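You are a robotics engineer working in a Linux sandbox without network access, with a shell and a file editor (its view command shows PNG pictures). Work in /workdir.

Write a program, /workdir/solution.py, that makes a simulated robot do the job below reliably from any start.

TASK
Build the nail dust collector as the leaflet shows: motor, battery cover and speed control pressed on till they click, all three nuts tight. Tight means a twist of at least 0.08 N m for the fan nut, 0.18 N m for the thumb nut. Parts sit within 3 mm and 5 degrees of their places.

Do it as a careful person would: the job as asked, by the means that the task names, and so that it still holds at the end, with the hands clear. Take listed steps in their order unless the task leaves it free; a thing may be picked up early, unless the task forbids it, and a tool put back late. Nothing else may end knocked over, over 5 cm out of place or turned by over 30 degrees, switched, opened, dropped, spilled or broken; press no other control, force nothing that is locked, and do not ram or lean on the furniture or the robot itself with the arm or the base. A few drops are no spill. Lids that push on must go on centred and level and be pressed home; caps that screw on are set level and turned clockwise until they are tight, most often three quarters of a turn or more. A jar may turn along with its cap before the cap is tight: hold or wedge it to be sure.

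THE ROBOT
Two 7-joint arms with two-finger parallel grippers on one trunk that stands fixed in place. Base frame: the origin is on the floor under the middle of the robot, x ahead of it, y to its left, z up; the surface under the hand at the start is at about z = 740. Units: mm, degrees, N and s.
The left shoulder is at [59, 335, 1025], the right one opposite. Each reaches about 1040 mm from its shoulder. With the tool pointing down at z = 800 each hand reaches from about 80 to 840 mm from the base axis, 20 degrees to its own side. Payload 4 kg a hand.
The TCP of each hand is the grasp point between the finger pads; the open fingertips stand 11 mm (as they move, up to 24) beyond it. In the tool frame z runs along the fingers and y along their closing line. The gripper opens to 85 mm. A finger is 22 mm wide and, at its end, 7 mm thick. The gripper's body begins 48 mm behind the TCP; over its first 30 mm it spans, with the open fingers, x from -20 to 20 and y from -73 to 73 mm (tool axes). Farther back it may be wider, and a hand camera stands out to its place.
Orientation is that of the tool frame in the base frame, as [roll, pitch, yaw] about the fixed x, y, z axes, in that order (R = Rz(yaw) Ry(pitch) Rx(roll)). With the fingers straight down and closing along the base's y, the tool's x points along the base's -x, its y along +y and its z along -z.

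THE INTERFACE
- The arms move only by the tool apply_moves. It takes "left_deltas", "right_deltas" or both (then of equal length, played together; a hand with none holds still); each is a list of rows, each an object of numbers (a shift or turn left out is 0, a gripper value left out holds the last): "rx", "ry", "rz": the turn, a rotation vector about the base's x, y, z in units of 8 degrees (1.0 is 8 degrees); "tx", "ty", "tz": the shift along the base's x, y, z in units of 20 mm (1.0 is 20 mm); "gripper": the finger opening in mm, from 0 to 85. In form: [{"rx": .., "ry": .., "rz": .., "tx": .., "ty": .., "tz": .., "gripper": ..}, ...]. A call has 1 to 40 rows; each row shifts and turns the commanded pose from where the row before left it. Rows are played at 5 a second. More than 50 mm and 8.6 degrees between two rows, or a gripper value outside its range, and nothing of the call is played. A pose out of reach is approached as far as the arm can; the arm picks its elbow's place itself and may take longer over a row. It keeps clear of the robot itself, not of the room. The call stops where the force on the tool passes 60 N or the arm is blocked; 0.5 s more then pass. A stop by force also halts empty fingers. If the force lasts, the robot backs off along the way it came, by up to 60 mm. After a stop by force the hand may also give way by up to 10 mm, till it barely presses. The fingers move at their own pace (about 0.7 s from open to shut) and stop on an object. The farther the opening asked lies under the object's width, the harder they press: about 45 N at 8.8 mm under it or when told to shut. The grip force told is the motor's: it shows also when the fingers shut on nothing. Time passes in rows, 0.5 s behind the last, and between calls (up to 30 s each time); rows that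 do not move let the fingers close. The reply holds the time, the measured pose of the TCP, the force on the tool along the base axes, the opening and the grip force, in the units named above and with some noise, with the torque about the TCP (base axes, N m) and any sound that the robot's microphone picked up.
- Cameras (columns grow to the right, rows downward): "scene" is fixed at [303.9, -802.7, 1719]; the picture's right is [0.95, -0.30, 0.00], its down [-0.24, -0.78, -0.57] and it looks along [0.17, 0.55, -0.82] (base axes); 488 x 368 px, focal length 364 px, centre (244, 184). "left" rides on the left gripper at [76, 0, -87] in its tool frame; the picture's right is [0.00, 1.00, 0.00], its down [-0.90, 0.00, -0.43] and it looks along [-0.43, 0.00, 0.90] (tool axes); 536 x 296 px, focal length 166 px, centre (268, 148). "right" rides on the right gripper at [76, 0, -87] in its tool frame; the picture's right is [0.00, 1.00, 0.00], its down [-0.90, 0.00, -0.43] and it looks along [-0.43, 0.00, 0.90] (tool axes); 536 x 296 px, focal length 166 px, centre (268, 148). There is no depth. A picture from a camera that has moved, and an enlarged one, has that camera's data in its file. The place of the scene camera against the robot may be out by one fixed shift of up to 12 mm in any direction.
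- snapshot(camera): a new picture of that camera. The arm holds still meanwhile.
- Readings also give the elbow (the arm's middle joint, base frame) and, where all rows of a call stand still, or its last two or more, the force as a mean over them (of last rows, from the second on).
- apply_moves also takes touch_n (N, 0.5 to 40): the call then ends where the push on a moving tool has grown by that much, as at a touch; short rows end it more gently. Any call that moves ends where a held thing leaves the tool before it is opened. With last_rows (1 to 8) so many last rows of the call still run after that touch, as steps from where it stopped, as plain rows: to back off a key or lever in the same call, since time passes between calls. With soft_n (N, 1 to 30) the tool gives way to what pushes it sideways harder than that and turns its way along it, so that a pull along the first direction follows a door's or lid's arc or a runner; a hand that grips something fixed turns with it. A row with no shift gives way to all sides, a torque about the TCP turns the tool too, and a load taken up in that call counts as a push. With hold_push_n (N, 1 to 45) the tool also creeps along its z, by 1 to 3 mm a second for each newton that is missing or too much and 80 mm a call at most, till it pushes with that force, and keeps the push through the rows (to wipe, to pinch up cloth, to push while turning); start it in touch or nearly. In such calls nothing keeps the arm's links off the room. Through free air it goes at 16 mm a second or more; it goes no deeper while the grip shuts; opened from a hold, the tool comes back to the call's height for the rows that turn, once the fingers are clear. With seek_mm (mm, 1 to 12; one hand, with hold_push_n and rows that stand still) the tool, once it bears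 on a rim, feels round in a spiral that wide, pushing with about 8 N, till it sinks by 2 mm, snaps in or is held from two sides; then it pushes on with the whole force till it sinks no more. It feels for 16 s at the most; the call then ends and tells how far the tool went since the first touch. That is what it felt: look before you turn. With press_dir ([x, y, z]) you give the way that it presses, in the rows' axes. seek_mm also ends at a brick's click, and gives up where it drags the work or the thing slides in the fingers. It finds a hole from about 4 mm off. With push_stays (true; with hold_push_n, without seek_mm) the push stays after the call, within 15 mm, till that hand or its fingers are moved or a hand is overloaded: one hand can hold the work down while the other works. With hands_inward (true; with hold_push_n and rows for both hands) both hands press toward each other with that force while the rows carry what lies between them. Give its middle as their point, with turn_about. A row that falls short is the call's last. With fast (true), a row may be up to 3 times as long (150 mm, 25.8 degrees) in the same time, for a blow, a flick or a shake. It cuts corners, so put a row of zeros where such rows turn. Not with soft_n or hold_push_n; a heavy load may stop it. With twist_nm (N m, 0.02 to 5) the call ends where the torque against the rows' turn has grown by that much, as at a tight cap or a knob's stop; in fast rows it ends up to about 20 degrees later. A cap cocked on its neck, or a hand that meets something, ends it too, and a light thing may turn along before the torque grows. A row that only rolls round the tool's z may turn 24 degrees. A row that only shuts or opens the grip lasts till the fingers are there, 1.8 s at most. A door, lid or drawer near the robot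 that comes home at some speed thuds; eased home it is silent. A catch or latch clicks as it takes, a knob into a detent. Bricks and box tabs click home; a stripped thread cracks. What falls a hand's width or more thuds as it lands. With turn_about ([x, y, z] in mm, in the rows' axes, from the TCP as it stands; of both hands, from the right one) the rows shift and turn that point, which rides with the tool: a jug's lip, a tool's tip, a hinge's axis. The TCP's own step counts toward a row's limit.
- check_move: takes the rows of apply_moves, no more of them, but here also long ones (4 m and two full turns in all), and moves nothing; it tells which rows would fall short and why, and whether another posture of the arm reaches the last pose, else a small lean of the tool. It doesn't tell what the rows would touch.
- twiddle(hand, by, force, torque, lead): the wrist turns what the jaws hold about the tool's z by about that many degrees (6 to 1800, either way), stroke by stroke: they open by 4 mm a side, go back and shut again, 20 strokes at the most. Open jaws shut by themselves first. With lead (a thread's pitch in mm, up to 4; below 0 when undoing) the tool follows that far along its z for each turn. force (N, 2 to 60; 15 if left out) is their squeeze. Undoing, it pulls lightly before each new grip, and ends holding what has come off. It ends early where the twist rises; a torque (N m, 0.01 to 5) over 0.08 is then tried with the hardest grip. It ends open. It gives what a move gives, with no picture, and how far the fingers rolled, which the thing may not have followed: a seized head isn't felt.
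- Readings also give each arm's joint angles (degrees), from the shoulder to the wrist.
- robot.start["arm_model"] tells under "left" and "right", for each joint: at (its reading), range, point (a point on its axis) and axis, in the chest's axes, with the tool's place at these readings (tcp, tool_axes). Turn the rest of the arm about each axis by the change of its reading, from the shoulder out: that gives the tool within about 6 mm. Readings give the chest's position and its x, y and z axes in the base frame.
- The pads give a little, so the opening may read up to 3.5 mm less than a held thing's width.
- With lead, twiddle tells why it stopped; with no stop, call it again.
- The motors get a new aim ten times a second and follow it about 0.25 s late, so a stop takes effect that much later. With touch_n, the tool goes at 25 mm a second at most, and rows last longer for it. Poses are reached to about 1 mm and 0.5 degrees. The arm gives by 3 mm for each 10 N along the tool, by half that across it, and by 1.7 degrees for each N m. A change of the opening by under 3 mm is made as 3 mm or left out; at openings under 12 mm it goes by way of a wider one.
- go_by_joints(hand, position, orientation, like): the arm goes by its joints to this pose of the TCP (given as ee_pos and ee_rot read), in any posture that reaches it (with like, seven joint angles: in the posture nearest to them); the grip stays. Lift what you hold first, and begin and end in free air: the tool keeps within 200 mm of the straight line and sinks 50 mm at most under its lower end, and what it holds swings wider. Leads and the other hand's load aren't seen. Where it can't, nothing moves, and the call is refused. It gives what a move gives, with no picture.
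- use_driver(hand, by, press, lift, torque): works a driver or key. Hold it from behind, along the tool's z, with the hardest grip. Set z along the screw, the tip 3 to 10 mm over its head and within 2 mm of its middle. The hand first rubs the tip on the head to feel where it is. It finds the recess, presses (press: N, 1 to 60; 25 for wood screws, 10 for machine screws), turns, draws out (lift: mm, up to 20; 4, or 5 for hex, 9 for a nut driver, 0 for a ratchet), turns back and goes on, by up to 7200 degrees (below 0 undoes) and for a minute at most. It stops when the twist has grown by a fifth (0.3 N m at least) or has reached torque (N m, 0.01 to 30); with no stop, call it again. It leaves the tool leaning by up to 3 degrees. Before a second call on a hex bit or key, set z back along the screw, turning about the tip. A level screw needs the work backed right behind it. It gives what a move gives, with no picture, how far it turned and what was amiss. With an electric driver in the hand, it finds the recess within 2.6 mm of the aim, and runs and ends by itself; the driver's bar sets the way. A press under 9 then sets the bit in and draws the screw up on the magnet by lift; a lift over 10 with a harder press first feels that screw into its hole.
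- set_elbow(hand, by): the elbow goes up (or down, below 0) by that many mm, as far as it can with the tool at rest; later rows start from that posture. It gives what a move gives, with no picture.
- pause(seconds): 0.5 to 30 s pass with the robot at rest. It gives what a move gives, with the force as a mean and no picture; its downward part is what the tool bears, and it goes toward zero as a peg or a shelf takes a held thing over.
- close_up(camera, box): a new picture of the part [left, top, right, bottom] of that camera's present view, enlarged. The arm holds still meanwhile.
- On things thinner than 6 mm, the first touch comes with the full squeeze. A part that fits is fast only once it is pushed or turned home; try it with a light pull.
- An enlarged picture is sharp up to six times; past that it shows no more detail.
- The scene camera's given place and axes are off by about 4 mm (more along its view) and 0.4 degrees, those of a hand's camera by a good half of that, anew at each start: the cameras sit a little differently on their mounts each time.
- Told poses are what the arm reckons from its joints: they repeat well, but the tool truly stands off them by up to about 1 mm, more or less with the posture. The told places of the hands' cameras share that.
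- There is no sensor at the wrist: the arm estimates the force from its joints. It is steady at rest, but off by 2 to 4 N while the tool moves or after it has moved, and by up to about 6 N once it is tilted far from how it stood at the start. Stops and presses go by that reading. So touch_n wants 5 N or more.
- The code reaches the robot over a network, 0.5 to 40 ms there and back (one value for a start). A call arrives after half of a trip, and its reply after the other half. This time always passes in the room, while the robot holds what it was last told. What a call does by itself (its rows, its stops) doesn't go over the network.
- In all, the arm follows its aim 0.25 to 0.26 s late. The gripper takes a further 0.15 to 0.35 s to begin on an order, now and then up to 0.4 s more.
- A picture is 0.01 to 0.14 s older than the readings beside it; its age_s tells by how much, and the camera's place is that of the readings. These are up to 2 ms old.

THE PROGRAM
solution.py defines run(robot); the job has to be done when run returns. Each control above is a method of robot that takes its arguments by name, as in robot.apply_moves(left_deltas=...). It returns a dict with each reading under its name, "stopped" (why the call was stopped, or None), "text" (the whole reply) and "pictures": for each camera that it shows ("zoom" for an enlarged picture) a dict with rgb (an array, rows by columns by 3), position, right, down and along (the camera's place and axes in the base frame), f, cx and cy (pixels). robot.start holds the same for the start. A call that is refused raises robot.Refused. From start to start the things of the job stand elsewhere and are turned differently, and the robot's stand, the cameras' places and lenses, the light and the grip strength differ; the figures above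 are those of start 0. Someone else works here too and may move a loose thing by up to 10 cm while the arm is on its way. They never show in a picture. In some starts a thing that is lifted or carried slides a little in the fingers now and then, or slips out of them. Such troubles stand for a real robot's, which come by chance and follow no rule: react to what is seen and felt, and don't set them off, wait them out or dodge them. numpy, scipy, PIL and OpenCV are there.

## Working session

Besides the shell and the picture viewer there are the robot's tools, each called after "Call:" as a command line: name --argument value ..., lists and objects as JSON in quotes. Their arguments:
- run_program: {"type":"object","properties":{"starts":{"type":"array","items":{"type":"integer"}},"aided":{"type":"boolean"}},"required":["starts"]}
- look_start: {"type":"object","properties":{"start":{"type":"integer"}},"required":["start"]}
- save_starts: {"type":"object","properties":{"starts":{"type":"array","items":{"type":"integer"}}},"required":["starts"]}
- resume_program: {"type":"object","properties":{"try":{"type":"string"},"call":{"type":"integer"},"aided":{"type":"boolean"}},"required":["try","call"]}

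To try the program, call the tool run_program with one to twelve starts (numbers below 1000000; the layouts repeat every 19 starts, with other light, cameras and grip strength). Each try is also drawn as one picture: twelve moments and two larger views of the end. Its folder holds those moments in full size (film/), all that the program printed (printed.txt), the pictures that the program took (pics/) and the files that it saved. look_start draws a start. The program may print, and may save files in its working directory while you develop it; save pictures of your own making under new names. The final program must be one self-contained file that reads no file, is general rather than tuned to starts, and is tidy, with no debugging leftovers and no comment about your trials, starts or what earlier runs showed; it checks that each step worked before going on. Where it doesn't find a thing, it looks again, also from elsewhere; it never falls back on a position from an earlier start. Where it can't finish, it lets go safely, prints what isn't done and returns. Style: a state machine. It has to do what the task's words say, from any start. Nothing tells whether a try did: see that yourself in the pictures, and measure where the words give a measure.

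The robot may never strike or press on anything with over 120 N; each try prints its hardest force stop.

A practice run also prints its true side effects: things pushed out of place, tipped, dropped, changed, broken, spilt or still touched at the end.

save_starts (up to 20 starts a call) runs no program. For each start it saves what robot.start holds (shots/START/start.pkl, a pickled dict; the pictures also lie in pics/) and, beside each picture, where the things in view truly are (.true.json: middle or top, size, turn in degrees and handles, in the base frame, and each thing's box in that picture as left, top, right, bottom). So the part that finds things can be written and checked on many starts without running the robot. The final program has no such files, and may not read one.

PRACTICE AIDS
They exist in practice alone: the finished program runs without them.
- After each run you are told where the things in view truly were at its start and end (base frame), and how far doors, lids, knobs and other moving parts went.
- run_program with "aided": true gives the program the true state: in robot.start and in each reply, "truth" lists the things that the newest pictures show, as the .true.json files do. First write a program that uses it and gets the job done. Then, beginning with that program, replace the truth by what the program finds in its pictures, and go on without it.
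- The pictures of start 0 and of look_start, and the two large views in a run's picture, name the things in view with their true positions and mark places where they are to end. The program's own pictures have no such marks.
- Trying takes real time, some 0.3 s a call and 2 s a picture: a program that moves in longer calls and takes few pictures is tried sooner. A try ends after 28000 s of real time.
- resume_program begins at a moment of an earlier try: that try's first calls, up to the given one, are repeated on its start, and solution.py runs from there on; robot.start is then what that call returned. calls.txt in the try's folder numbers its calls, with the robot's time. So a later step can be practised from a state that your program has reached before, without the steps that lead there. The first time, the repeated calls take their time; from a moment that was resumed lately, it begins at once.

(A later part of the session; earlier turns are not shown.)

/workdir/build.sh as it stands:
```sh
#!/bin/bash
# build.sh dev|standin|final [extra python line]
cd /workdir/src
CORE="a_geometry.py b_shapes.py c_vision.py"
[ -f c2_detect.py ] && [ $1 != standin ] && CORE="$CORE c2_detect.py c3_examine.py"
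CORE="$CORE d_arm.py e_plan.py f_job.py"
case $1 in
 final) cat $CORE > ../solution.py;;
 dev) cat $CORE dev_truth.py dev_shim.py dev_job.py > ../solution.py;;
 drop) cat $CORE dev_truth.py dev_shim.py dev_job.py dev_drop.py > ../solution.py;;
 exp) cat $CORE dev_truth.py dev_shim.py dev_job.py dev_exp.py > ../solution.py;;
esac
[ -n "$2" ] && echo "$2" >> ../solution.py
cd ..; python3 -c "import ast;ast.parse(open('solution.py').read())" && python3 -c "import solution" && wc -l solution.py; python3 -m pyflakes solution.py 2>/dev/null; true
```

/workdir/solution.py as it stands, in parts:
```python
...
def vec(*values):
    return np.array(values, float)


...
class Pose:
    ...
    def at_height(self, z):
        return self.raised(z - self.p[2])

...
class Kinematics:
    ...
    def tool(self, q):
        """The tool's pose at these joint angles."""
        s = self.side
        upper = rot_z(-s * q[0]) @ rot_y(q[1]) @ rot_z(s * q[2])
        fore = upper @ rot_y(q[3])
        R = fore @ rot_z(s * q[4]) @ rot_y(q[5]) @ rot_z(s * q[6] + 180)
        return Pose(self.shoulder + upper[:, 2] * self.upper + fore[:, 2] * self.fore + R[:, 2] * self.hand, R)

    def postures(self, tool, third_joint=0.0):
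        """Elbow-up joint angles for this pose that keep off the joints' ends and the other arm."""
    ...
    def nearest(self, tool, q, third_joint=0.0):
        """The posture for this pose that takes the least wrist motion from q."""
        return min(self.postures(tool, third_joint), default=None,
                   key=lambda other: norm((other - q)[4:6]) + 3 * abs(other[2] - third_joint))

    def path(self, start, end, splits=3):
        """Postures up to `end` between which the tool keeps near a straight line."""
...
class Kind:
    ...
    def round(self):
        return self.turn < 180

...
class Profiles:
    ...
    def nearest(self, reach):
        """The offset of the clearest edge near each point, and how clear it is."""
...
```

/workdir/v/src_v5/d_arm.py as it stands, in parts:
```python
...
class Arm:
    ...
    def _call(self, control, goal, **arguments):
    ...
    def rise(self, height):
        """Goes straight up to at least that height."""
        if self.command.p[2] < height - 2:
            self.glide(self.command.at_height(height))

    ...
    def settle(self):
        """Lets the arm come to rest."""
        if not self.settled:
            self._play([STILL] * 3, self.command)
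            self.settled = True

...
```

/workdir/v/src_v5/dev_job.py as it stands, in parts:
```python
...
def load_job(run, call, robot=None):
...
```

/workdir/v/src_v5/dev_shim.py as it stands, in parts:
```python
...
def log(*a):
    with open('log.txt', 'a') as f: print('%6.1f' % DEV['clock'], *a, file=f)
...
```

Call:
run_program --starts '[48,49,50,51,52,53,54,55]'

```text
start 48: the program ran to its end; ended at 215 s after 166 calls; force stops 0; side effects: dc motor is still touched; picture: runs/036_start48/film.png
truly, at the start (base frame, mm): fan wheel middle [359.0, 191.0, 748.0], turned -157.0 degrees; battery middle [679.0, -313.0, 772.0], turned 179.0 degrees; battery middle [443.0, -527.0, 772.0], turned -154.0 degrees; battery middle [684.0, -189.0, 772.0], turned -107.0 degrees; pleated filter middle [476.0, -351.0, 752.0], turned -98.0 degrees; pleated filter middle [392.0, -452.0, 752.0], turned 96.0 degrees; top grille middle [578.0, 126.0, 748.0], turned -54.0 degrees; wrist pad middle [552.0, -549.0, 755.0], turned -99.0 degrees; fan motor middle [336.0, -28.0, 758.0], turned -132.0 degrees; fan nut middle [352.0, -122.0, 746.0], turned -51.0 degrees; battery cover middle [641.0, -555.0, 756.0], turned -170.0 degrees; speed control middle [325.0, -184.0, 748.0], turned -155.0 degrees; thumb nut middle [411.0, 16.0, 746.0], turned -145.0 degrees; thumb nut middle [322.0, -306.0, 746.0], turned 111.0 degrees; collector housing middle [515.0, -151.0, 788.0], turned -90.0 degrees; battery rack middle [605.0, -360.0, 751.0], turned -90.0 degrees
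truly, at the end (base frame, mm): fan wheel middle [359.0, 191.0, 748.0], turned -157.0 degrees; battery middle [679.0, -313.0, 772.0], turned 179.0 degrees; battery middle [443.0, -527.0, 772.0], turned -154.0 degrees; battery middle [684.0, -189.0, 772.0], turned -107.0 degrees; pleated filter middle [476.0, -351.0, 752.0], turned -98.0 degrees; top grille middle [578.0, 126.0, 748.0], turned -54.0 degrees; wrist pad middle [552.0, -549.0, 755.0], turned -99.0 degrees; fan motor middle [368.0, -38.0, 763.0], turned -172.0 degrees; fan nut middle [352.0, -122.0, 746.0], turned -51.0 degrees; battery cover middle [641.0, -555.0, 756.0], turned -170.0 degrees; speed control middle [325.0, -184.0, 748.0], turned -155.0 degrees; thumb nut middle [411.0, 16.0, 746.0], turned -145.0 degrees; collector housing middle [515.0, -151.0, 788.0], turned -90.0 degrees; battery rack middle [605.0, -360.0, 751.0], turned -90.0 degrees
carry: a pose was out of reach
set_down: a pose was out of reach
carry: a pose was out of reach
carry: a pose was out of reach
carry: a pose was out of reach
carry: a pose was out of reach
carry: a pose was out of reach
carry: a pose was out of reach
carry: a pose was out of reach
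carry: a pose was out of reach
carry: a pose was out of reach
carry: a pose was out of reach
carry: a pose was out of reach
carry: a pose was out of reach
carry: a pose was out of reach
carry: a pose was out of reach
carry: a pose was out of reach
carry: a pose was out of reach
carry: a pose was out of reach
carry: a pose was out of reach
carry: a pose was out of reach
carry: a pose was out of reach
carry: a pose was out of reach
carry: a pose was out of reach
carry: a pose was out of reach
carry: a pose was out of reach
carry: a pose was out of reach
carry: a pose was out of reach
carry: a pose was out of reach
carry: a pose was out of reach
carry: a pose was out of reach
carry: a pose was out of reach
carry: a pose was out of reach
carry: a pose was out of reach
carry: a pose was out of reach
carry: a pose was out of reach
carry: a pose was out of reach
carry: a pose was out of reach
carry: a pose was out of reach
carry: a pose was out of reach
carry: a pose was out of reach
carry: a pose was out of reach
carry: a pose was out of reach
carry: a pose was out of reach
carry: a pose was out of reach
carry: a pose was out of reach
recover: a pose was out of reach
recover: a pose was out of reach
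recover: a pose was out of reach
recover: a pose was out of reach
recover: a pose was out of reach
Not done: fan motor, fan wheel, fan nut, battery, battery, battery, battery cover, speed control, filter, filter, grille, thumb nut, thumb nut, wrist pad (a pose was out of reach).

start 49: the program ran to its end; ended at 1338 s after 828 calls; force stops 0; side effects: none; picture: runs/036_start49/film.png
truly, at the start (base frame, mm): fan wheel middle [433.0, 377.0, 748.0], turned -6.0 degrees; battery middle [361.0, -156.0, 772.0], turned 139.0 degrees; battery middle [589.0, -340.0, 772.0], turned 47.0 degrees; battery middle [709.0, -218.0, 772.0], turned 20.0 degrees; pleated filter middle [528.0, -202.0, 752.0], turned -83.0 degrees; pleated filter middle [486.0, -319.0, 752.0], turned -73.0 degrees; top grille middle [629.0, 248.0, 748.0], turned -31.0 degrees; wrist pad middle [508.0, -489.0, 755.0], turned 131.0 degrees; fan motor middle [417.0, 160.0, 758.0], turned -18.0 degrees; fan nut middle [380.0, 223.0, 746.0], turned 145.0 degrees; battery cover middle [690.0, -364.0, 756.0], turned 43.0 degrees; speed control middle [408.0, -57.0, 748.0], turned 0.0 degrees; thumb nut middle [401.0, 54.0, 746.0], turned -131.0 degrees; thumb nut middle [350.0, 163.0, 746.0], turned -31.0 degrees; collector housing middle [565.0, -1.0, 788.0], turned -90.0 degrees
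truly, at the end (base frame, mm): fan wheel middle [590.0, 35.0, 772.0], turned -56.0 degrees; battery middle [638.0, -89.0, 777.0], turned 169.0 degrees; battery middle [614.0, -89.0, 777.0], turned 48.0 degrees; battery middle [590.0, -89.0, 777.0], turned 6.0 degrees; pleated filter middle [589.0, 0.0, 809.0], turned -90.0 degrees; pleated filter middle [589.0, 70.0, 809.0], turned 90.0 degrees; top grille middle [590.0, 35.0, 831.0], turned -90.0 degrees; wrist pad middle [488.0, 34.0, 807.0], turned -90.0 degrees; fan motor middle [589.0, 34.0, 768.0], turned 2.0 degrees; fan nut middle [589.0, 34.0, 787.0], turned -89.0 degrees; battery cover middle [614.0, -89.0, 799.0], turned 90.0 degrees; speed control middle [543.0, -90.0, 790.0], turned -45.0 degrees; thumb nut middle [589.0, 112.0, 832.0], turned -7.0 degrees; thumb nut middle [589.0, -44.0, 832.0], turned 85.0 degrees
the fan motor is in
the fan wheel is in
the fan motor has come loose
the fan nut is in
the battery is in
the battery is in
the battery is in
the battery cover is in
the speed control is in
the filter is in
the filter is in
the grille is in
the thumb nut is in
the thumb nut is in
the wrist pad is in
The dust collector is built.

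start 50: the program ran to its end; ended at 1304 s after 795 calls; force stops 0; side effects: none; picture: runs/036_start50/film.png
truly, at the start (base frame, mm): fan wheel middle [416.0, 69.0, 748.0], turned -45.0 degrees; battery middle [405.0, -252.0, 772.0], turned 114.0 degrees; battery middle [700.0, -242.0, 772.0], turned -76.0 degrees; battery middle [539.0, -554.0, 772.0], turned 84.0 degrees; pleated filter middle [436.0, -346.0, 752.0], turned -81.0 degrees; pleated filter middle [501.0, -464.0, 752.0], turned -82.0 degrees; top grille middle [696.0, 128.0, 748.0], turned 178.0 degrees; wrist pad middle [613.0, -647.0, 755.0], turned 160.0 degrees; fan motor middle [491.0, 239.0, 758.0], turned 128.0 degrees; fan nut middle [429.0, -103.0, 746.0], turned 116.0 degrees; battery cover middle [655.0, -504.0, 756.0], turned -127.0 degrees; speed control middle [385.0, -496.0, 748.0], turned -122.0 degrees; thumb nut middle [523.0, 40.0, 746.0], turned -173.0 degrees; thumb nut middle [556.0, -329.0, 746.0], turned 37.0 degrees; battery rack middle [655.0, -360.0, 751.0], turned -90.0 degrees; collector housing middle [565.0, -151.0, 788.0], turned -90.0 degrees
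truly, at the end (base frame, mm): fan wheel middle [589.0, -116.0, 772.0], turned -65.0 degrees; battery middle [590.0, -239.0, 777.0], turned 100.0 degrees; battery middle [613.0, -239.0, 777.0], turned -75.0 degrees; pleated filter middle [589.0, -150.0, 809.0], turned 90.0 degrees; pleated filter middle [589.0, -81.0, 809.0], turned 90.0 degrees; top grille middle [588.0, -116.0, 831.0], turned 90.0 degrees; wrist pad middle [487.0, -116.0, 807.0], turned -90.0 degrees; fan motor middle [589.0, -116.0, 768.0], turned -65.0 degrees; fan nut middle [589.0, -116.0, 787.0], turned -150.0 degrees; battery cover middle [613.0, -239.0, 799.0], turned -90.0 degrees; speed control middle [542.0, -240.0, 790.0], turned -91.0 degrees; thumb nut middle [588.0, -37.0, 832.0], turned -30.0 degrees; thumb nut middle [589.0, -193.0, 832.0], turned -111.0 degrees
the fan motor is in
the fan wheel is in
the fan nut is in
the battery is in
the battery is in
the battery is in
the battery cover is in
the speed control is in
the filter is in
the filter is in
the grille is in
the thumb nut is in
the thumb nut is in
the wrist pad is in
The dust collector is built.

start 51: the program ran to its end; ended at 1496 s after 908 calls; force stops 0; side effects: none; picture: runs/036_start51/film.png
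truly, at the start (base frame, mm): fan wheel middle [390.0, 344.0, 748.0], turned 144.0 degrees; battery middle [677.0, -8.0, 772.0], turned -113.0 degrees; battery middle [550.0, -291.0, 772.0], turned 177.0 degrees; battery middle [343.0, -91.0, 772.0], turned 105.0 degrees; pleated filter middle [433.0, -259.0, 752.0], turned -86.0 degrees; pleated filter middle [440.0, -355.0, 752.0], turned -90.0 degrees; top grille middle [598.0, 330.0, 748.0], turned 34.0 degrees; wrist pad middle [469.0, -488.0, 755.0], turned -54.0 degrees; fan motor middle [582.0, 177.0, 758.0], turned -64.0 degrees; fan nut middle [316.0, 50.0, 746.0], turned -15.0 degrees; battery cover middle [641.0, -403.0, 756.0], turned 12.0 degrees; speed control middle [330.0, -32.0, 748.0], turned 134.0 degrees; thumb nut middle [653.0, -77.0, 746.0], turned 51.0 degrees; thumb nut middle [292.0, -326.0, 746.0], turned -79.0 degrees; collector housing middle [515.0, -51.0, 788.0], turned -90.0 degrees; battery rack middle [605.0, -260.0, 751.0], turned -90.0 degrees
truly, at the end (base frame, mm): fan wheel middle [539.0, -16.0, 772.0], turned 114.0 degrees; battery middle [588.0, -140.0, 777.0], turned -127.0 degrees; battery middle [564.0, -140.0, 777.0], turned 166.0 degrees; pleated filter middle [539.0, -51.0, 809.0], turned -90.0 degrees; pleated filter middle [540.0, 19.0, 808.0], turned 90.0 degrees; top grille middle [540.0, -16.0, 831.0], turned -90.0 degrees; wrist pad middle [439.0, -16.0, 807.0], turned 90.0 degrees; fan motor middle [540.0, -16.0, 768.0], turned -66.0 degrees; fan nut middle [540.0, -16.0, 787.0], turned 129.0 degrees; battery cover middle [563.0, -140.0, 799.0], turned 91.0 degrees; speed control middle [492.0, -140.0, 790.0], turned 90.0 degrees; thumb nut middle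 [540.0, 62.0, 832.0], turned 140.0 degrees; thumb nut middle [540.0, -94.0, 832.0], turned 79.0 degrees
the fan motor is in
the fan wheel is in
the fan nut is in
the battery is in
the battery is in
the battery is in
the battery cover is in
the speed control is in
grasp: the part slipped out of the fingers
the filter is in
the filter is in
the grille is in
the thumb nut is in
grasp: the part slipped out of the fingers
the thumb nut is in
the wrist pad is in
The dust collector is built.

start 52: the program ran to its end; ended at 2754 s after 1591 calls; force stops 0; side effects: none; picture: runs/036_start52/film.png
truly, at the start (base frame, mm): fan wheel middle [542.0, 396.0, 748.0], turned 121.0 degrees; battery middle [405.0, -191.0, 772.0], turned -112.0 degrees; battery middle [440.0, -49.0, 772.0], turned 34.0 degrees; battery middle [645.0, -269.0, 772.0], turned 32.0 degrees; pleated filter middle [502.0, -205.0, 752.0], turned -87.0 degrees; pleated filter middle [530.0, -309.0, 752.0], turned -86.0 degrees; top grille middle [768.0, 337.0, 748.0], turned -129.0 degrees; wrist pad middle [580.0, -444.0, 755.0], turned -50.0 degrees; fan motor middle [416.0, 166.0, 758.0], turned 111.0 degrees; fan nut middle [774.0, -67.0, 746.0], turned 78.0 degrees; battery cover middle [797.0, -344.0, 756.0], turned -69.0 degrees; speed control middle [497.0, 168.0, 748.0], turned 117.0 degrees; thumb nut middle [617.0, 157.0, 746.0], turned -31.0 degrees; thumb nut middle [650.0, -169.0, 746.0], turned -96.0 degrees; collector housing middle [615.0, -1.0, 788.0], turned -90.0 degrees; battery rack middle [705.0, -210.0, 751.0], turned -90.0 degrees
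truly, at the end (base frame, mm): fan wheel middle [633.0, 35.0, 772.0], turned 79.0 degrees; battery middle [638.0, -88.0, 777.0], turned -125.0 degrees; battery middle [662.0, -87.0, 777.0], turned 7.0 degrees; battery middle [686.0, -86.0, 777.0], turned 49.0 degrees; pleated filter middle [634.0, 71.0, 809.0], turned -89.0 degrees; pleated filter middle [636.0, 2.0, 809.0], turned 91.0 degrees; top grille middle [635.0, 35.0, 831.0], turned 91.0 degrees; wrist pad middle [533.0, 34.0, 807.0], turned 91.0 degrees; fan motor middle [634.0, 36.0, 768.0], turned 20.0 degrees; battery cover middle [662.0, -87.0, 799.0], turned -88.0 degrees; speed control middle [591.0, -89.0, 790.0], turned 28.0 degrees; thumb nut middle [633.0, 114.0, 832.0], turned -6.0 degrees; thumb nut middle [637.0, -42.0, 832.0], turned -41.0 degrees
carry: the part slipped out of the fingers
grasp: the part slipped out of the fingers
the fan motor is in
the fan wheel is in
carry: the part slipped out of the fingers
insert: the fan nut found no thread
the fan motor has come loose
the fan motor has come loose
the fan motor has come loose
the fan motor has come loose
the fan motor has come loose
the fan motor has come loose
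the fan motor has come loose
the fan motor has come loose
the fan motor has come loose
the fan motor has come loose
the fan motor has come loose
the fan motor has come loose
the fan motor has come loose
the fan motor has come loose
the fan motor has come loose
the fan motor has come loose
the fan motor has come loose
the fan motor has come loose
the fan motor has come loose
the fan motor has come loose
the fan motor has come loose
the fan motor has come loose
the fan motor has come loose
screw: the hand ran into something
the fan motor has come loose
the fan motor has come loose
the fan motor has come loose
the fan motor has come loose
the fan nut is in
the battery is in
the battery is in
the battery is in
the battery cover is in
the speed control is in
the filter is in
the filter has slid in the fingers
the filter is in
carry: the part slipped out of the fingers
the grille is in
the thumb nut is in
the thumb nut is in
the wrist pad is in
The dust collector is built.

start 53: the program ran to its end; ended at 1352 s after 850 calls; force stops 0; side effects: none; picture: runs/036_start53/film.png
truly, at the start (base frame, mm): fan wheel middle [370.0, 351.0, 748.0], turned -76.0 degrees; battery middle [507.0, -259.0, 772.0], turned 172.0 degrees; battery middle [522.0, 162.0, 772.0], turned -3.0 degrees; battery middle [652.0, -317.0, 772.0], turned -61.0 degrees; pleated filter middle [399.0, -187.0, 752.0], turned -93.0 degrees; pleated filter middle [296.0, -403.0, 752.0], turned 2.0 degrees; top grille middle [575.0, 363.0, 748.0], turned 149.0 degrees; wrist pad middle [503.0, -457.0, 755.0], turned -176.0 degrees; fan motor middle [309.0, 174.0, 758.0], turned -69.0 degrees; fan nut middle [351.0, 241.0, 746.0], turned -125.0 degrees; battery cover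 middle [415.0, -313.0, 756.0], turned 97.0 degrees; speed control middle [326.0, -104.0, 748.0], turned 178.0 degrees; thumb nut middle [573.0, 195.0, 746.0], turned 157.0 degrees; thumb nut middle [306.0, -3.0, 746.0], turned 66.0 degrees; collector housing middle [465.0, -1.0, 788.0], turned -90.0 degrees; battery rack middle [555.0, -210.0, 751.0], turned -90.0 degrees
truly, at the end (base frame, mm): fan wheel middle [487.0, 35.0, 773.0], turned -125.0 degrees; battery middle [488.0, -89.0, 777.0], turned 159.0 degrees; battery middle [536.0, -87.0, 777.0], turned 43.0 degrees; battery middle [513.0, -88.0, 777.0], turned -56.0 degrees; pleated filter middle [485.0, 71.0, 809.0], turned -89.0 degrees; pleated filter middle [486.0, 2.0, 809.0], turned 91.0 degrees; top grille middle [486.0, 35.0, 831.0], turned 91.0 degrees; wrist pad middle [385.0, 34.0, 807.0], turned -88.0 degrees; fan motor middle [486.0, 36.0, 768.0], turned 96.0 degrees; fan nut middle [486.0, 36.0, 787.0], turned -8.0 degrees; battery cover middle [513.0, -88.0, 799.0], turned 91.0 degrees; speed control middle [442.0, -89.0, 790.0], turned -112.0 degrees; thumb nut middle [488.0, -42.0, 832.0], turned -151.0 degrees; thumb nut middle [484.0, 114.0, 832.0], turned 179.0 degrees; battery rack middle [555.0, -210.0, 751.0], turned -90.0 degrees
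the fan motor is in
the fan wheel is in
the fan nut is in
the battery is in
the battery is in
the battery is in
the battery cover is in
the speed control is in
grasp: the filter was not where it had been seen
the filter is in
the filter is in
the grille is in
the thumb nut is in
the thumb nut is in
the wrist pad is in
The dust collector is built.

start 54: the program ran to its end; ended at 1347 s after 846 calls; force stops 0; side effects: none; picture: runs/036_start54/film.png
truly, at the start (base frame, mm): fan wheel middle [363.0, 295.0, 748.0], turned 96.0 degrees; battery middle [324.0, -58.0, 772.0], turned -74.0 degrees; battery middle [680.0, -34.0, 772.0], turned -25.0 degrees; battery middle [343.0, -147.0, 772.0], turned 90.0 degrees; pleated filter middle [461.0, -273.0, 752.0], turned -153.0 degrees; pleated filter middle [329.0, -277.0, 752.0], turned -161.0 degrees; top grille middle [604.0, 169.0, 748.0], turned 4.0 degrees; wrist pad middle [544.0, -537.0, 755.0], turned -50.0 degrees; fan motor middle [360.0, 113.0, 758.0], turned -138.0 degrees; fan nut middle [660.0, 14.0, 746.0], turned -50.0 degrees; battery cover middle [698.0, -379.0, 756.0], turned -108.0 degrees; speed control middle [380.0, -93.0, 748.0], turned -158.0 degrees; thumb nut middle [332.0, 34.0, 746.0], turned -24.0 degrees; thumb nut middle [384.0, -2.0, 746.0], turned -140.0 degrees; collector housing middle [515.0, -51.0, 788.0], turned -90.0 degrees; battery rack middle [605.0, -260.0, 751.0], turned -90.0 degrees
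truly, at the end (base frame, mm): fan wheel middle [538.0, -14.0, 772.0], turned 61.0 degrees; battery middle [587.0, -138.0, 777.0], turned -57.0 degrees; battery middle [563.0, -139.0, 777.0], turned -54.0 degrees; battery middle [539.0, -139.0, 777.0], turned 60.0 degrees; pleated filter middle [538.0, 20.0, 809.0], turned -90.0 degrees; pleated filter middle [538.0, -50.0, 809.0], turned -89.0 degrees; top grille middle [538.0, -15.0, 831.0], turned -90.0 degrees; wrist pad middle [438.0, -16.0, 807.0], turned 90.0 degrees; fan motor middle [538.0, -14.0, 768.0], turned -22.0 degrees; battery cover middle [563.0, -138.0, 799.0], turned -90.0 degrees; speed control middle [492.0, -139.0, 790.0], turned -159.0 degrees; thumb nut middle [538.0, 63.0, 832.0], turned 111.0 degrees; thumb nut middle [539.0, -93.0, 832.0], turned -64.0 degrees
the fan motor is in
the fan wheel is in
the fan motor has come loose
the fan motor has come loose
the fan nut is in
the battery is in
the battery is in
the battery is in
the battery cover is in
grasp: the speed control was not where it had been seen
the speed control is in
the filter is in
the filter is in
the grille is in
the thumb nut is in
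the thumb nut is in
the wrist pad is in
The dust collector is built.

start 55: the program ran to its end; ended at 1503 s after 908 calls; force stops 0; side effects: none; picture: runs/036_start55/film.png
truly, at the start (base frame, mm): fan wheel middle [496.0, 357.0, 748.0], turned -149.0 degrees; battery middle [644.0, -234.0, 772.0], turned -131.0 degrees; battery middle [427.0, -140.0, 772.0], turned -118.0 degrees; battery middle [797.0, 134.0, 772.0], turned -105.0 degrees; pleated filter middle [570.0, -397.0, 752.0], turned 11.0 degrees; pleated filter middle [540.0, -255.0, 752.0], turned -90.0 degrees; top grille middle [694.0, 318.0, 748.0], turned 166.0 degrees; wrist pad middle [420.0, -247.0, 755.0], turned -77.0 degrees; fan motor middle [475.0, 71.0, 758.0], turned -69.0 degrees; fan nut middle [378.0, 296.0, 746.0], turned 10.0 degrees; battery cover middle [593.0, -160.0, 756.0], turned 135.0 degrees; speed control middle [439.0, 223.0, 748.0], turned 100.0 degrees; thumb nut middle [478.0, -31.0, 746.0], turned -98.0 degrees; thumb nut middle [419.0, -17.0, 746.0], turned -152.0 degrees; collector housing middle [615.0, 49.0, 788.0], turned -90.0 degrees
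truly, at the end (base frame, mm): fan wheel middle [639.0, 85.0, 772.0], turned 162.0 degrees; battery middle [639.0, -39.0, 777.0], turned -88.0 degrees; pleated filter middle [639.0, 50.0, 809.0], turned 90.0 degrees; pleated filter middle [640.0, 119.0, 809.0], turned 90.0 degrees; top grille middle [639.0, 86.0, 831.0], turned 90.0 degrees; wrist pad middle [539.0, 85.0, 807.0], turned -90.0 degrees; fan motor middle [640.0, 85.0, 768.0], turned -107.0 degrees; fan nut middle [640.0, 85.0, 787.0], turned 129.0 degrees; battery cover middle [664.0, -39.0, 799.0], turned 90.0 degrees; speed control middle [593.0, -39.0, 790.0], turned 41.0 degrees; thumb nut middle [640.0, 7.0, 832.0], turned -2.0 degrees; thumb nut middle [640.0, 163.0, 832.0], turned -12.0 degrees
the fan motor is in
the fan wheel is in
the fan motor has come loose
the fan nut is in
the battery is in
the battery is in
the battery is in
the battery cover is in
the speed control is in
the filter is in
the filter is in
the grille is in
the thumb nut is in
the thumb nut is in
the wrist pad is in
The dust collector is built.
```

```bash
cd /workdir
ls runs/036_start48 | head; wc -l runs/036_start48/calls.txt; sed -n 70,100p runs/036_start48/calls.txt | cut -c1-260
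```

```text
calls.txt
film
film.png
pics
printed.txt
solution.py
120 runs/036_start48/calls.txt
70 162.4 s apply_moves
71 163.4 s apply_moves
72 164.6 s apply_moves
73 165.6 s apply_moves
74 166.6 s apply_moves
75 167.5 s apply_moves
76 168.5 s apply_moves
77 169.4 s apply_moves
78 170.5 s apply_moves
79 171.4 s apply_moves
80 172.4 s apply_moves
81 173.4 s apply_moves
82 174.3 s apply_moves
83 175.3 s apply_moves
84 176.3 s apply_moves
85 177.3 s apply_moves
86 178.2 s apply_moves
87 179.2 s apply_moves
88 180.2 s apply_moves
89 181.1 s apply_moves
90 182.1 s apply_moves
91 183.1 s apply_moves
92 184.1 s apply_moves
93 185.0 s apply_moves
94 186.0 s apply_moves
95 187.0 s apply_moves
96 187.9 s apply_moves
97 188.9 s apply_moves
98 190.0 s apply_moves
99 190.9 s apply_moves
100 191.9 s apply_moves
```

```bash
cd /workdir && cat src/a_geometry.py | sed -n 95,199p
```

```text
    def shifted(self, by):
        return Pose(self.p + by, self.R)

    def raised(self, by):
        return self.shifted(UP * by)

    def at_height(self, z):
        return self.raised(z - self.p[2])

    @property
    def yaw(self):
        return heading(self.R[:, 0])

    @property
    def tilt(self):
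        return math.degrees(math.acos(np.clip(self.R[2, 2], -1, 1)))


def upright(x, y, z, yaw=0.0):
    return Pose((x, y, z), rot_z(yaw))


class Kinematics:
    """Closed-form postures of one arm, close enough to choose among them."""

    def __init__(self, start, hand):
        model = start["arm_model"][hand]
        points = np.array(model["point"], float)
        self.shoulder = vec(*points[0][:2], points[1][2]) + start["chest position"]
        self.upper = norm(points[3] - points[1])
        self.fore = norm(points[5] - points[3])
        self.hand = norm(np.array(model["tcp"]) - points[5])
        self.limits = np.array(model["range"], float)
        self.side = -float(np.sign(model["axis"][0][2]))

    def tool(self, q):
        """The tool's pose at these joint angles."""
        s = self.side
        upper = rot_z(-s * q[0]) @ rot_y(q[1]) @ rot_z(s * q[2])
        fore = upper @ rot_y(q[3])
        R = fore @ rot_z(s * q[4]) @ rot_y(q[5]) @ rot_z(s * q[6] + 180)
        return Pose(self.shoulder + upper[:, 2] * self.upper + fore[:, 2] * self.fore + R[:, 2] * self.hand, R)

    def postures(self, tool, third_joint=0.0):
        """Elbow-up joint angles for this pose that keep off the joints' ends and the other arm."""
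        wrist = tool.p - self.hand * tool.R[:, 2]
        other = self.shoulder * vec(1, -1, 1)
        if min(norm((point - other)[:2]) for point in (wrist, tool.p)) < 340:
            return
        wrist = wrist - self.shoulder
        cosine = (wrist @ wrist - self.upper ** 2 - self.fore ** 2) / (2 * self.upper * self.fore)
        elbow, s = math.degrees(math.acos(np.clip(cosine, -1, 1))), self.side
        if not 19 < elbow < self.limits[3, 1] - 1:
            return
        for swivel in s * third_joint + vec(0, 20, -20, 40, -40):
            v = rot_z(swivel) @ (vec(0, 0, self.upper) + rot_y(elbow) @ vec(0, 0, self.fore))
            ahead = wrist[0] ** 2 + wrist[1] ** 2 - v[1] ** 2
            if ahead <= 0:
                continue
            lift = heading((wrist[2], math.sqrt(ahead))) - heading((v[2], v[0]))
            swing = heading(wrist) - heading((math.sqrt(ahead), v[1]))
            m = (rot_z(swing) @ rot_y(lift) @ rot_z(swivel) @ rot_y(elbow)).T @ tool.R
            bend = math.degrees(math.acos(np.clip(m[2, 2], -1, 1)))
            twist, roll = heading(m[:, 2]), heading((-m[2, 0], m[2, 1])) - 180
            for flip in (0, 180):
                q = wrap(vec(-s * swing, lift, s * swivel, elbow, s * twist + flip,
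                             -bend if flip else bend, s * roll + flip))
                if abs(q[4]) < 125 and np.all(np.abs(q) < self.limits[:, 1] - (8, 8, 8, 0, 8, 4, 10)):
                    yield q

    def reaches(self, tool):
        return next(self.postures(tool), None) is not None

    def nearest(self, tool, q, third_joint=0.0):
        """The posture for this pose that takes the least wrist motion from q."""
        return min(self.postures(tool, third_joint), default=None,
                   key=lambda other: norm((other - q)[4:6]) + 3 * abs(other[2] - third_joint))

    def path(self, start, end, splits=3):
        """Postures up to `end` between which the tool keeps near a straight line."""
        tools = [self.tool(q) for q in np.linspace(start, end, 9)]
        points = np.array([tool.p for tool in tools])
        chord = np.linspace(points[0], points[-1], 25)
        stray = np.linalg.norm(points[:, None] - chord, axis=2).min(1).max()
        if splits and (stray > 90 or points[:, 2].min() < chord[:, 2].min() - 12):
            halfway, pose = (start + end) / 2, self.within_reach(Pose(chord[12], tools[4].R))
            middle = self.nearest(pose, halfway, halfway[2]) if pose else None
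            if middle is not None:
                return self.path(start, middle, splits - 1) + self.path(middle, end, splits - 1)
        return [end]

    def within_reach(self, tool, pivot=None):
        """The pose, leaned about the TCP or a pivot as far as it takes, or None."""
        pivot = tool.p if pivot is None else pivot
        axis = rot_z(self.azimuth(tool.p)) @ vec(0, -1, 0)
        for lean in sorted(range(48, -49, -4), key=abs):
            turn = from_rotvec(axis * lean)
            leaned = Pose(pivot + turn @ (tool.p - pivot), turn @ tool.R)
            if self.reaches(leaned):
                return leaned
        return None

    def azimuth(self, point):
        return heading(np.asarray(point)[:2] - self.shoulder[:2])
```

```bash
cd /workdir && ./build.sh dev "DEV.update(stop_after=1, limit=260, joints=True)"
```

```text
2403 solution.py
```

Call:
run_program --starts '[48]' --aided true

```text
start 48: the program ran to its end; ended at 233 s after 118 calls; force stops 0; side effects: none; picture: runs/037_start48/film.png
truly, at the start (base frame, mm): fan wheel middle [359.0, 191.0, 748.0], turned -157.0 degrees; battery middle [679.0, -313.0, 772.0], turned 179.0 degrees; battery middle [443.0, -527.0, 772.0], turned -154.0 degrees; battery middle [684.0, -189.0, 772.0], turned -107.0 degrees; pleated filter middle [476.0, -351.0, 752.0], turned -98.0 degrees; pleated filter middle [392.0, -452.0, 752.0], turned 96.0 degrees; top grille middle [578.0, 126.0, 748.0], turned -54.0 degrees; wrist pad middle [552.0, -549.0, 755.0], turned -99.0 degrees; fan motor middle [336.0, -28.0, 758.0], turned -132.0 degrees; fan nut middle [352.0, -122.0, 746.0], turned -51.0 degrees; battery cover middle [641.0, -555.0, 756.0], turned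 -170.0 degrees; speed control middle [325.0, -184.0, 748.0], turned -155.0 degrees; thumb nut middle [411.0, 16.0, 746.0], turned -145.0 degrees; thumb nut middle [322.0, -306.0, 746.0], turned 111.0 degrees; collector housing middle [515.0, -151.0, 788.0], turned -90.0 degrees; battery rack middle [605.0, -360.0, 751.0], turned -90.0 degrees
truly, at the end (base frame, mm): fan wheel middle [359.0, 191.0, 748.0], turned -157.0 degrees; battery middle [679.0, -313.0, 772.0], turned 179.0 degrees; battery middle [443.0, -527.0, 772.0], turned -154.0 degrees; battery middle [684.0, -189.0, 772.0], turned -107.0 degrees; pleated filter middle [476.0, -351.0, 752.0], turned -98.0 degrees; pleated filter middle [392.0, -452.0, 752.0], turned 96.0 degrees; top grille middle [578.0, 126.0, 748.0], turned -54.0 degrees; wrist pad middle [552.0, -549.0, 755.0], turned -99.0 degrees; fan motor middle [540.0, -116.0, 768.0], turned -121.0 degrees; fan nut middle [352.0, -122.0, 746.0], turned -51.0 degrees; battery cover middle [641.0, -555.0, 756.0], turned -170.0 degrees; speed control middle [325.0, -184.0, 748.0], turned -155.0 degrees; thumb nut middle [411.0, 16.0, 746.0], turned -145.0 degrees; thumb nut middle [322.0, -306.0, 746.0], turned 111.0 degrees; battery rack middle [605.0, -360.0, 751.0], turned -90.0 degrees
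the fan motor is in
Not done: fan wheel, fan nut, battery, battery, battery, battery cover, speed control, filter, filter, grille, thumb nut, thumb nut, wrist pad (too many tries).
```

```bash
cd /workdir && n=$(grep -n "MOVE" runs/037_start48/log.txt | head -1 | cut -d: -f1); sed -n "$n,+34p" runs/037_start48/log.txt | sed -E "s/apply//; s/ +/ /g" | cut -c1-230; grep -c TROUBLE runs/037_start48/log.txt
```

```text
 117.0 MOVE right fan motor to [428.3 98.4 740. ] from [348.1 -11.2 758. ] lean 30 > 60 w 36 tilt 90 > 0 cpu 1.9
 117.0 == APPROACH @48 0 fan motor
 122.6 #49 r go_by -> [ 315.4 -254.1 948.4] yaw -62.5 ln 16.8 F [ 1.1 0.8 -0.1] Mz -0.05 w 85.2/0 q[ 13 -9 3 138 -9 36 -66] 
 127.6 #50 r go_by -> [332.7 -28.2 897.5] yaw -131.8 ln 30.0 F [ 0.4 -0.4 -0.6] Mz 0.01 w 85.2/0 q[ 48 13 0 137 -35 1 -144] 
 128.7 #51 r 3r d(0.0 0.0 0.0 rz0) -> [332.9 -28.3 897.7] yaw -131.8 ln 30.0 F [ 0.5 -0.4 -0.5] Mz 0.02 w 85.2/0 q[ 48 12 0 137 -35 1 -144] 
 128.7 REVIEW ['v10'] cpu 0.3
 128.7 == GRASP @52 0 fan motor
 132.5 #53 r 15r d(0.0 -0.0 -74.3 rz0) g48 {'touch_n': 10} -> [332.7 -27.8 821.9] yaw -131.8 ln 30.0 F [-0.1 -1.6 -0.2] Mz 0.11 w 48.5/0 q[ 31 30 -22 141 -28 -22 -150] 
 133.7 #54 r 3r d(0.0 0.0 0.0 rz0) -> [332.9 -27.5 822.2] yaw -131.8 ln 30.0 F [-0.5 -1.5 0. ] Mz 0.08 w 48.5/0 q[ 31 30 -22 141 -28 -22 -150] 
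 133.7 FIT fan motor v11 sup 0.74 seen 0.86 d [2.02, -0.87, 0.0] [0.0, 0.0, 0.2] at [350. -12. 758.] yaw -90.0 | truth-fit [0.2, 0.2, 0.0] tilt 90 yaw -132.0 z [740.0, 776.0]
 135.0 #56 r 4r d(2.0 -0.9 -15.0 rz0) {'touch_n': 10} -> [334.9 -28.5 807. ] yaw -131.3 ln 30.0 F [ 0.9 -0.8 0. ] Mz -0.02 w 48.5/0 q[ 29 33 -23 142 -26 -25 -150] 
 137.1 #57 r 8r d(0.0 0.0 -38.9 rz0) {'touch_n': 10} -> [334.7 -28.8 767.4] yaw -131.3 ln 29.9 F [-0.4 -1.5 0.9] Mz 0.10 w 48.5/0 q[ 29 43 -24 142 -23 -36 -152] 
 138.7 #58 r 2r d(0.0 0.0 0.0 rz0) g26 -> [334.7 -28.8 767.6] yaw -131.3 ln 29.9 F [-0.5 -1.2 1. ] Mz 0.09 w 36.0/40 q[ 29 43 -24 142 -23 -36 -152] 
 139.8 #59 r 3r d(0.0 0.0 0.0 rz0) -> [334.7 -28.8 767.6] yaw -131.3 ln 29.9 F [-0.7 -1.3 1.1] Mz 0.11 w 36.0/40 q[ 29 43 -24 142 -23 -36 -152] 
 139.8 FIT inhand fan motor v12 sup 0.86 seen 0.74 d [0.06, -0.07, -0.13] [-0.0, 0.6, -0.0] at [349.6 -12. 757.8] yaw -131.3 | truth-fit [-0.4, 0.1, -0.1] tilt 90 yaw 136.0 z [740.0, 776.0]
 141.1 #61 r 4r d(0.0 0.0 38.9 rz0) -> [335. -28.8 807.2] yaw -131.3 ln 29.9 F [-1.9 -1.4 -0.4] Mz -0.20 w 36.0/40 q[ 29 33 -24 142 -26 -26 -150] 
 141.1 == CARRY @61 0 fan motor
 142.4 #62 r 4r d(0.0 0.0 91.9 rz0) -> [335.3 -29. 899. ] yaw -131.3 ln 29.9 F [-1.9 0.7 -0.4] Mz -0.19 w 36.0/40 q[ 46 12 0 136 -38 2 -140] 
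 142.4 #63 go_by_joints REFUSED it found no way there; nothing moved
 149.2 #64 r 29r d(88.4 119.0 0.0 rz-121) -> [422.3 90. 899. ] yaw 60.4 ln 60.1 F [-0.7 -1.9 -0.7] Mz -0.27 w 36.0/40 q[ 18 41 -29 134 -171 47 -160] 
 150.3 #65 r 3r d(0.0 0.0 0.0 rz0) -> [422.4 90.1 898.6] yaw 60.3 ln 60.0 F [-0.1 -1.7 -0.8] Mz -0.22 w 36.0/40 q[ 18 41 -29 134 -171 47 -160] 
 150.3 REVIEW ['v13'] cpu 0.3
 150.3 == SET_DOWN @66 0 fan motor
 151.8 #67 r 3r d(0.0 0.0 -51.9 rz0) -> [421.5 90.6 846.5] yaw 60.4 ln 60.1 F [ 0. 0.3 -0.5] Mz -0.29 w 36.0/39 q[ 20 51 -26 135 -170 56 -156] 
 154.9 #68 r 13r d(0.0 0.0 -63.0 rz0) {'touch_n': 10} -> [422. 90. 783.4] yaw 60.3 ln 60.0 F [-0.5 -1.5 -1.3] Mz -0.27 w 36.0/40 q[ 22 62 -23 133 -167 65 -154] 
 156.0 #69 r 3r d(0.0 0.0 0.0 rz0) -> [421.8 90.2 783.7] yaw 60.3 ln 60.0 F [-0.5 -1.3 -1.2] Mz -0.27 w 36.0/41 q[ 22 62 -23 133 -168 65 -154] 
 156.0 FIT inhand fan motor v14 sup 0.81 seen 0.74 d [0.09, 0.03, -0.06] [-0.0, 0.2, 0.0] at [426.7 98.7 761.3] yaw 60.0 | truth-fit [0.5, 0.5, 1.2] tilt 1 yaw -119.0 z [762.0, 806.0]
 156.0 FIT inhand fan motor v14 sup 0.81 seen 0.74 d [0.16, 0.03, -0.14] [0.0, 0.2, -0.0] at [426.7 98.7 761.5] yaw 60.0 | truth-fit [0.5, 0.6, 1.0] tilt 1 yaw -119.0 z [762.0, 806.0]
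 156.0 SLIDE fan motor False [0.09, 0.03, -0.06] [-0.0, 0.2, 0.0]
 159.5 #71 r 26r d(0.0 0.0 -52.0 rz0) {'touch_n': 6} -> [422. 90.4 762.5] yaw 60.4 ln 60.0 F [ 1. -2. 1.] Mz 0.01 w 36.0/40 q[ 22 66 -22 131 -167 67 -153] STOP:stopped in row 13 (right hand): the force on the tool changed by as mu
 160.2 #72 r 1r d(0.3 0.3 1.4 rz0) -> [421.9 90.5 763.2] yaw 60.3 ln 60.0 F [ 0.7 -1.8 -0.3] Mz -0.02 w 36.0/41 q[ 22 66 -22 131 -167 67 -153] 
 161.3 #73 r 2r d(0.0 0.0 0.0 rz0) g48 -> [422.1 90.4 763.7] yaw 60.3 ln 60.0 F [ 1.1 -1.4 -0.3] Mz -0.01 w 48.5/0 q[ 22 66 -22 131 -167 67 -153] 
 163.0 #74 r 6r d(0.0 0.0 70.0 rz0) -> [422.1 89.6 834.4] yaw 60.3 ln 60.0 F [ 0.2 0.1 -1. ] Mz -0.23 w 48.5/0 q[ 20 53 -26 134 -170 58 -155] 
 163.0 == PLAN @74 0 fan motor
 163.0 MOVE right fan motor final from [428.3 98.4 740. ] lean 0 > 0 w 36 tilt 0 > 0 cpu 0.4
0
```

```bash
cd /workdir && sed -n 44,70p runs/036_start48/calls.txt | tr '\n' ';'; cat > t_48.py <<'EOF'
from solution import *
job,_=load_job('037_start48',61); arm=job.arm; k=arm.kinematics; m=job.move
q0=vec(46,12,0,136,-38,2,-140)
goal=(m.goal@m.grasp).at_height(899)
print('postures',[q.round() for q in k.postures(goal)])
q1=k.nearest(goal,q0); print(q1.round())
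P=k.path(q0,q1)
a=q0
for q in P:
    T=[k.tool(x) for x in np.linspace(a,q,9)]
    print(q.round(), [t.p.round().tolist() for t in T[::2]], [round(180-t.tilt) for t in T[::2]]); a=q
print(k.limits[:,1],k.hand,k.upper,k.fore,k.shoulder)
EOF
python3 t_48.py
```

```text
44 96.1 s go_by_joints;45 97.2 s apply_moves;46 97.2 s close_up;47 113.7 s go_by_joints;48 119.1 s go_by_joints;49 124.3 s go_by_joints;50 129.5 s go_by_joints;51 130.6 s apply_moves;52 130.6 s close_up;53 134.4 s apply_moves;54 135.5 s apply_moves;55 135.5 s close_up;56 136.9 s apply_moves;57 139.0 s apply_moves;58 140.5 s apply_moves;59 141.6 s apply_moves;60 141.6 s close_up;61 143.0 s apply_moves;62 144.3 s apply_moves;63 149.2 s apply_moves;64 150.1 s apply_moves;65 152.8 s apply_moves;66 153.9 s apply_moves;67 153.9 s close_up;68 158.3 s apply_moves;69 160.1 s apply_moves;70 162.4 s apply_moves;postures [array([ 39.,  36.,   0., 135.,  23., -52.,  -4.]), array([ 24.,  38., -20., 135.,  14., -48.,  11.]), array([ 54.,  38.,  20., 135.,  30., -57., -17.]), array([ 11.,  43., -40., 135.,   2., -46.,  30.]), array([ 68.,  43.,  40., 135.,  36., -65., -31.])]
[ 39.  36.   0. 135.  23. -52.  -4.]
[ 39.  36.   0. 135.  23. -52.  -4.] [[340.0, -30.0, 903.0], [401.0, -30.0, 896.0], [440.0, -3.0, 896.0], [448.0, 41.0, 898.0], [424.0, 90.0, 899.0]] [30, 37, 45, 53, 60]
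[175. 126. 175. 145. 175. 117. 175.] 309.50066235793423 420.7903634828155 314.40225826160986 [  59.9 -330.  1024.8]
```

```bash
cd /workdir && grep -h "REFUSED" runs/02[3-9]_*/log.txt runs/03*/log.txt | sed -E 's/^ *[0-9.]+ +#[0-9]+ //' | cut -c1-150 | sort | uniq -c | sort -rn | head; grep -c "go_by" runs/030_*/log.txt | head -3; grep -A1 "REFUSED" runs/028*/log.txt runs/029*/log.txt runs/030*/log.txt | grep -v REFUSED | grep -v "^--" | sed -E "s/apply//; s/ +/ /g; s/F \[[^]]*\]//" | cut -c6-190 | head -20
```

```text
     33 go_by_joints REFUSED it found no way there; nothing moved
      1 apply_moves REFUSED row 1 steps farther than a row can; nothing moved
runs/030_start38/log.txt:147
runs/030_start39/log.txt:71
runs/030_start40/log.txt:128
028_start19/log.txt- 232.8 #131 r 29r d(119.2 -49.0 0.0 rz-122) -> [580.8 51.3 897.2] yaw 1.0 ln 65.0  Mz -0.27 w 36.0/36 
029_start32/log.txt- 667.3 #394 l 13r d(19.3 -10.9 -0.7 rz44) -> [521.4 165.2 899.1] yaw 0.2 ln 24.0  Mz 0.08 w 24.4/36 
029_start36/log.txt- 398.8 #208 l 24r d(-3.6 -37.4 0.0 rz-90) -> [414.2 115.5 900.9] yaw -90.2 ln 60.1  Mz 0.07 w 35.5/31 
```

```bash
cd /workdir && cat > exp.py <<'EOF'
m = job.move; k = arm.kinematics
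arm.rise(899); arm.settle()
home, q0 = arm.command, arm.joints.copy()
goal = (m.goal @ m.grasp).at_height(899)
def go(tool, q):
    a = Rotation.from_matrix(tool.R).as_euler('xyz', True)
    kw = {} if q is None else dict(like=[float(x) for x in q])
    try:
        arm._call(r.go_by_joints, tool, hand=arm.name, position=tool.p.tolist(), orientation=a.tolist(), **kw); return True
    except Refusal as e: return False
def back():
    ok = go(home, q0); log('BACK', ok)
    return ok
for name, q in [('p%d' % i, q) for i, q in enumerate(k.postures(goal))][1:] + [('none', None)]:
    ok = go(goal, q); log('TRY', name, q if q is None else q.round(), ok, arm.joints.round())
    if ok and not back(): break
q1 = k.nearest(goal, q0)
for f in (0.25, 0.5, 0.75, 1.0):
    q = q0 + (q1 - q0) * f
    ok = go(k.tool(q) if f < 1 else goal, q); log('STEP', f, q.round(), ok, arm.joints.round())
EOF
./build.sh exp "DEV.update(resume=('037_start48', 61), joints=True)"
```

```text
2413 solution.py
```

Call:
resume_program --try "037_start48" --call 61 --aided true

```text
start 48: the program ran to its end; ended at 217 s after 14 calls; force stops 0; side effects: dc motor is still touched; picture: runs/038_start48/film.png
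truly, at the start (base frame, mm): fan wheel middle [359.0, 191.0, 748.0], turned -157.0 degrees; battery middle [679.0, -313.0, 772.0], turned 179.0 degrees; battery middle [443.0, -527.0, 772.0], turned -154.0 degrees; battery middle [684.0, -189.0, 772.0], turned -107.0 degrees; pleated filter middle [476.0, -351.0, 752.0], turned -98.0 degrees; pleated filter middle [392.0, -452.0, 752.0], turned 96.0 degrees; top grille middle [578.0, 126.0, 748.0], turned -54.0 degrees; wrist pad middle [552.0, -549.0, 755.0], turned -99.0 degrees; fan motor middle [336.0, -28.0, 758.0], turned -132.0 degrees; fan nut middle [352.0, -122.0, 746.0], turned -51.0 degrees; battery cover middle [641.0, -555.0, 756.0], turned -170.0 degrees; speed control middle [325.0, -184.0, 748.0], turned -155.0 degrees; thumb nut middle [411.0, 16.0, 746.0], turned -145.0 degrees; thumb nut middle [322.0, -306.0, 746.0], turned 111.0 degrees; collector housing middle [515.0, -151.0, 788.0], turned -90.0 degrees; battery rack middle [605.0, -360.0, 751.0], turned -90.0 degrees
truly, at the end (base frame, mm): fan wheel middle [359.0, 191.0, 748.0], turned -157.0 degrees; battery middle [679.0, -313.0, 772.0], turned 179.0 degrees; battery middle [443.0, -527.0, 772.0], turned -154.0 degrees; battery middle [684.0, -189.0, 772.0], turned -107.0 degrees; pleated filter middle [476.0, -351.0, 752.0], turned -98.0 degrees; pleated filter middle [392.0, -452.0, 752.0], turned 96.0 degrees; top grille middle [578.0, 126.0, 748.0], turned -54.0 degrees; wrist pad middle [552.0, -549.0, 755.0], turned -99.0 degrees; fan motor middle [428.0, 99.0, 899.0], turned -116.0 degrees; fan nut middle [352.0, -122.0, 746.0], turned -51.0 degrees; battery cover middle [641.0, -555.0, 756.0], turned -170.0 degrees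; speed control middle [325.0, -184.0, 748.0], turned -155.0 degrees; thumb nut middle [411.0, 16.0, 746.0], turned -145.0 degrees; thumb nut middle [322.0, -306.0, 746.0], turned 111.0 degrees; collector housing middle [515.0, -151.0, 788.0], turned -90.0 degrees
```

```bash
cd /workdir && grep -E "TRY|STEP|BACK|Error|Trace" runs/038_start48/log.txt | cut -c1-200
```

```text
 143.5 TRY p1 [ 24.  38. -20. 135.  14. -48.  11.] False [  46.   13.   -1.  136.  -38.    1. -140.]
 153.9 TRY p2 [ 54.  38.  20. 135.  30. -57. -17.] True [ 55.  37.  22. 135.  31. -57. -19.]
 164.2 BACK True
 164.2 TRY p3 [ 11.  43. -40. 135.   2. -46.  30.] False [  49.   12.    3.  136.  -40.    2. -139.]
 174.9 TRY p4 [ 68.  43.  40. 135.  36. -65. -31.] True [ 66.  40.  36. 136.  35. -63. -28.]
 185.6 BACK True
 196.2 TRY none None True [ 66.  41.  36. 136.  35. -63. -28.]
 206.9 BACK True
 209.5 STEP 0.25 [  44.   19.   -1.  136.  -23.  -12. -106.] True [  42.   19.   -3.  136.  -25.  -12. -104.]
 211.9 STEP 0.5 [ 42.  24.  -1. 136.  -8. -25. -72.] True [ 41.  24.  -2. 136.  -9. -26. -70.]
 214.3 STEP 0.75 [ 41.  30.  -0. 135.   8. -39. -38.] True [ 39.  30.  -2. 135.   7. -39. -37.]
 216.8 STEP 1.0 [ 39.  36.   0. 135.  23. -52.  -4.] True [ 38.  36.  -2. 135.  22. -51.  -3.]
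```

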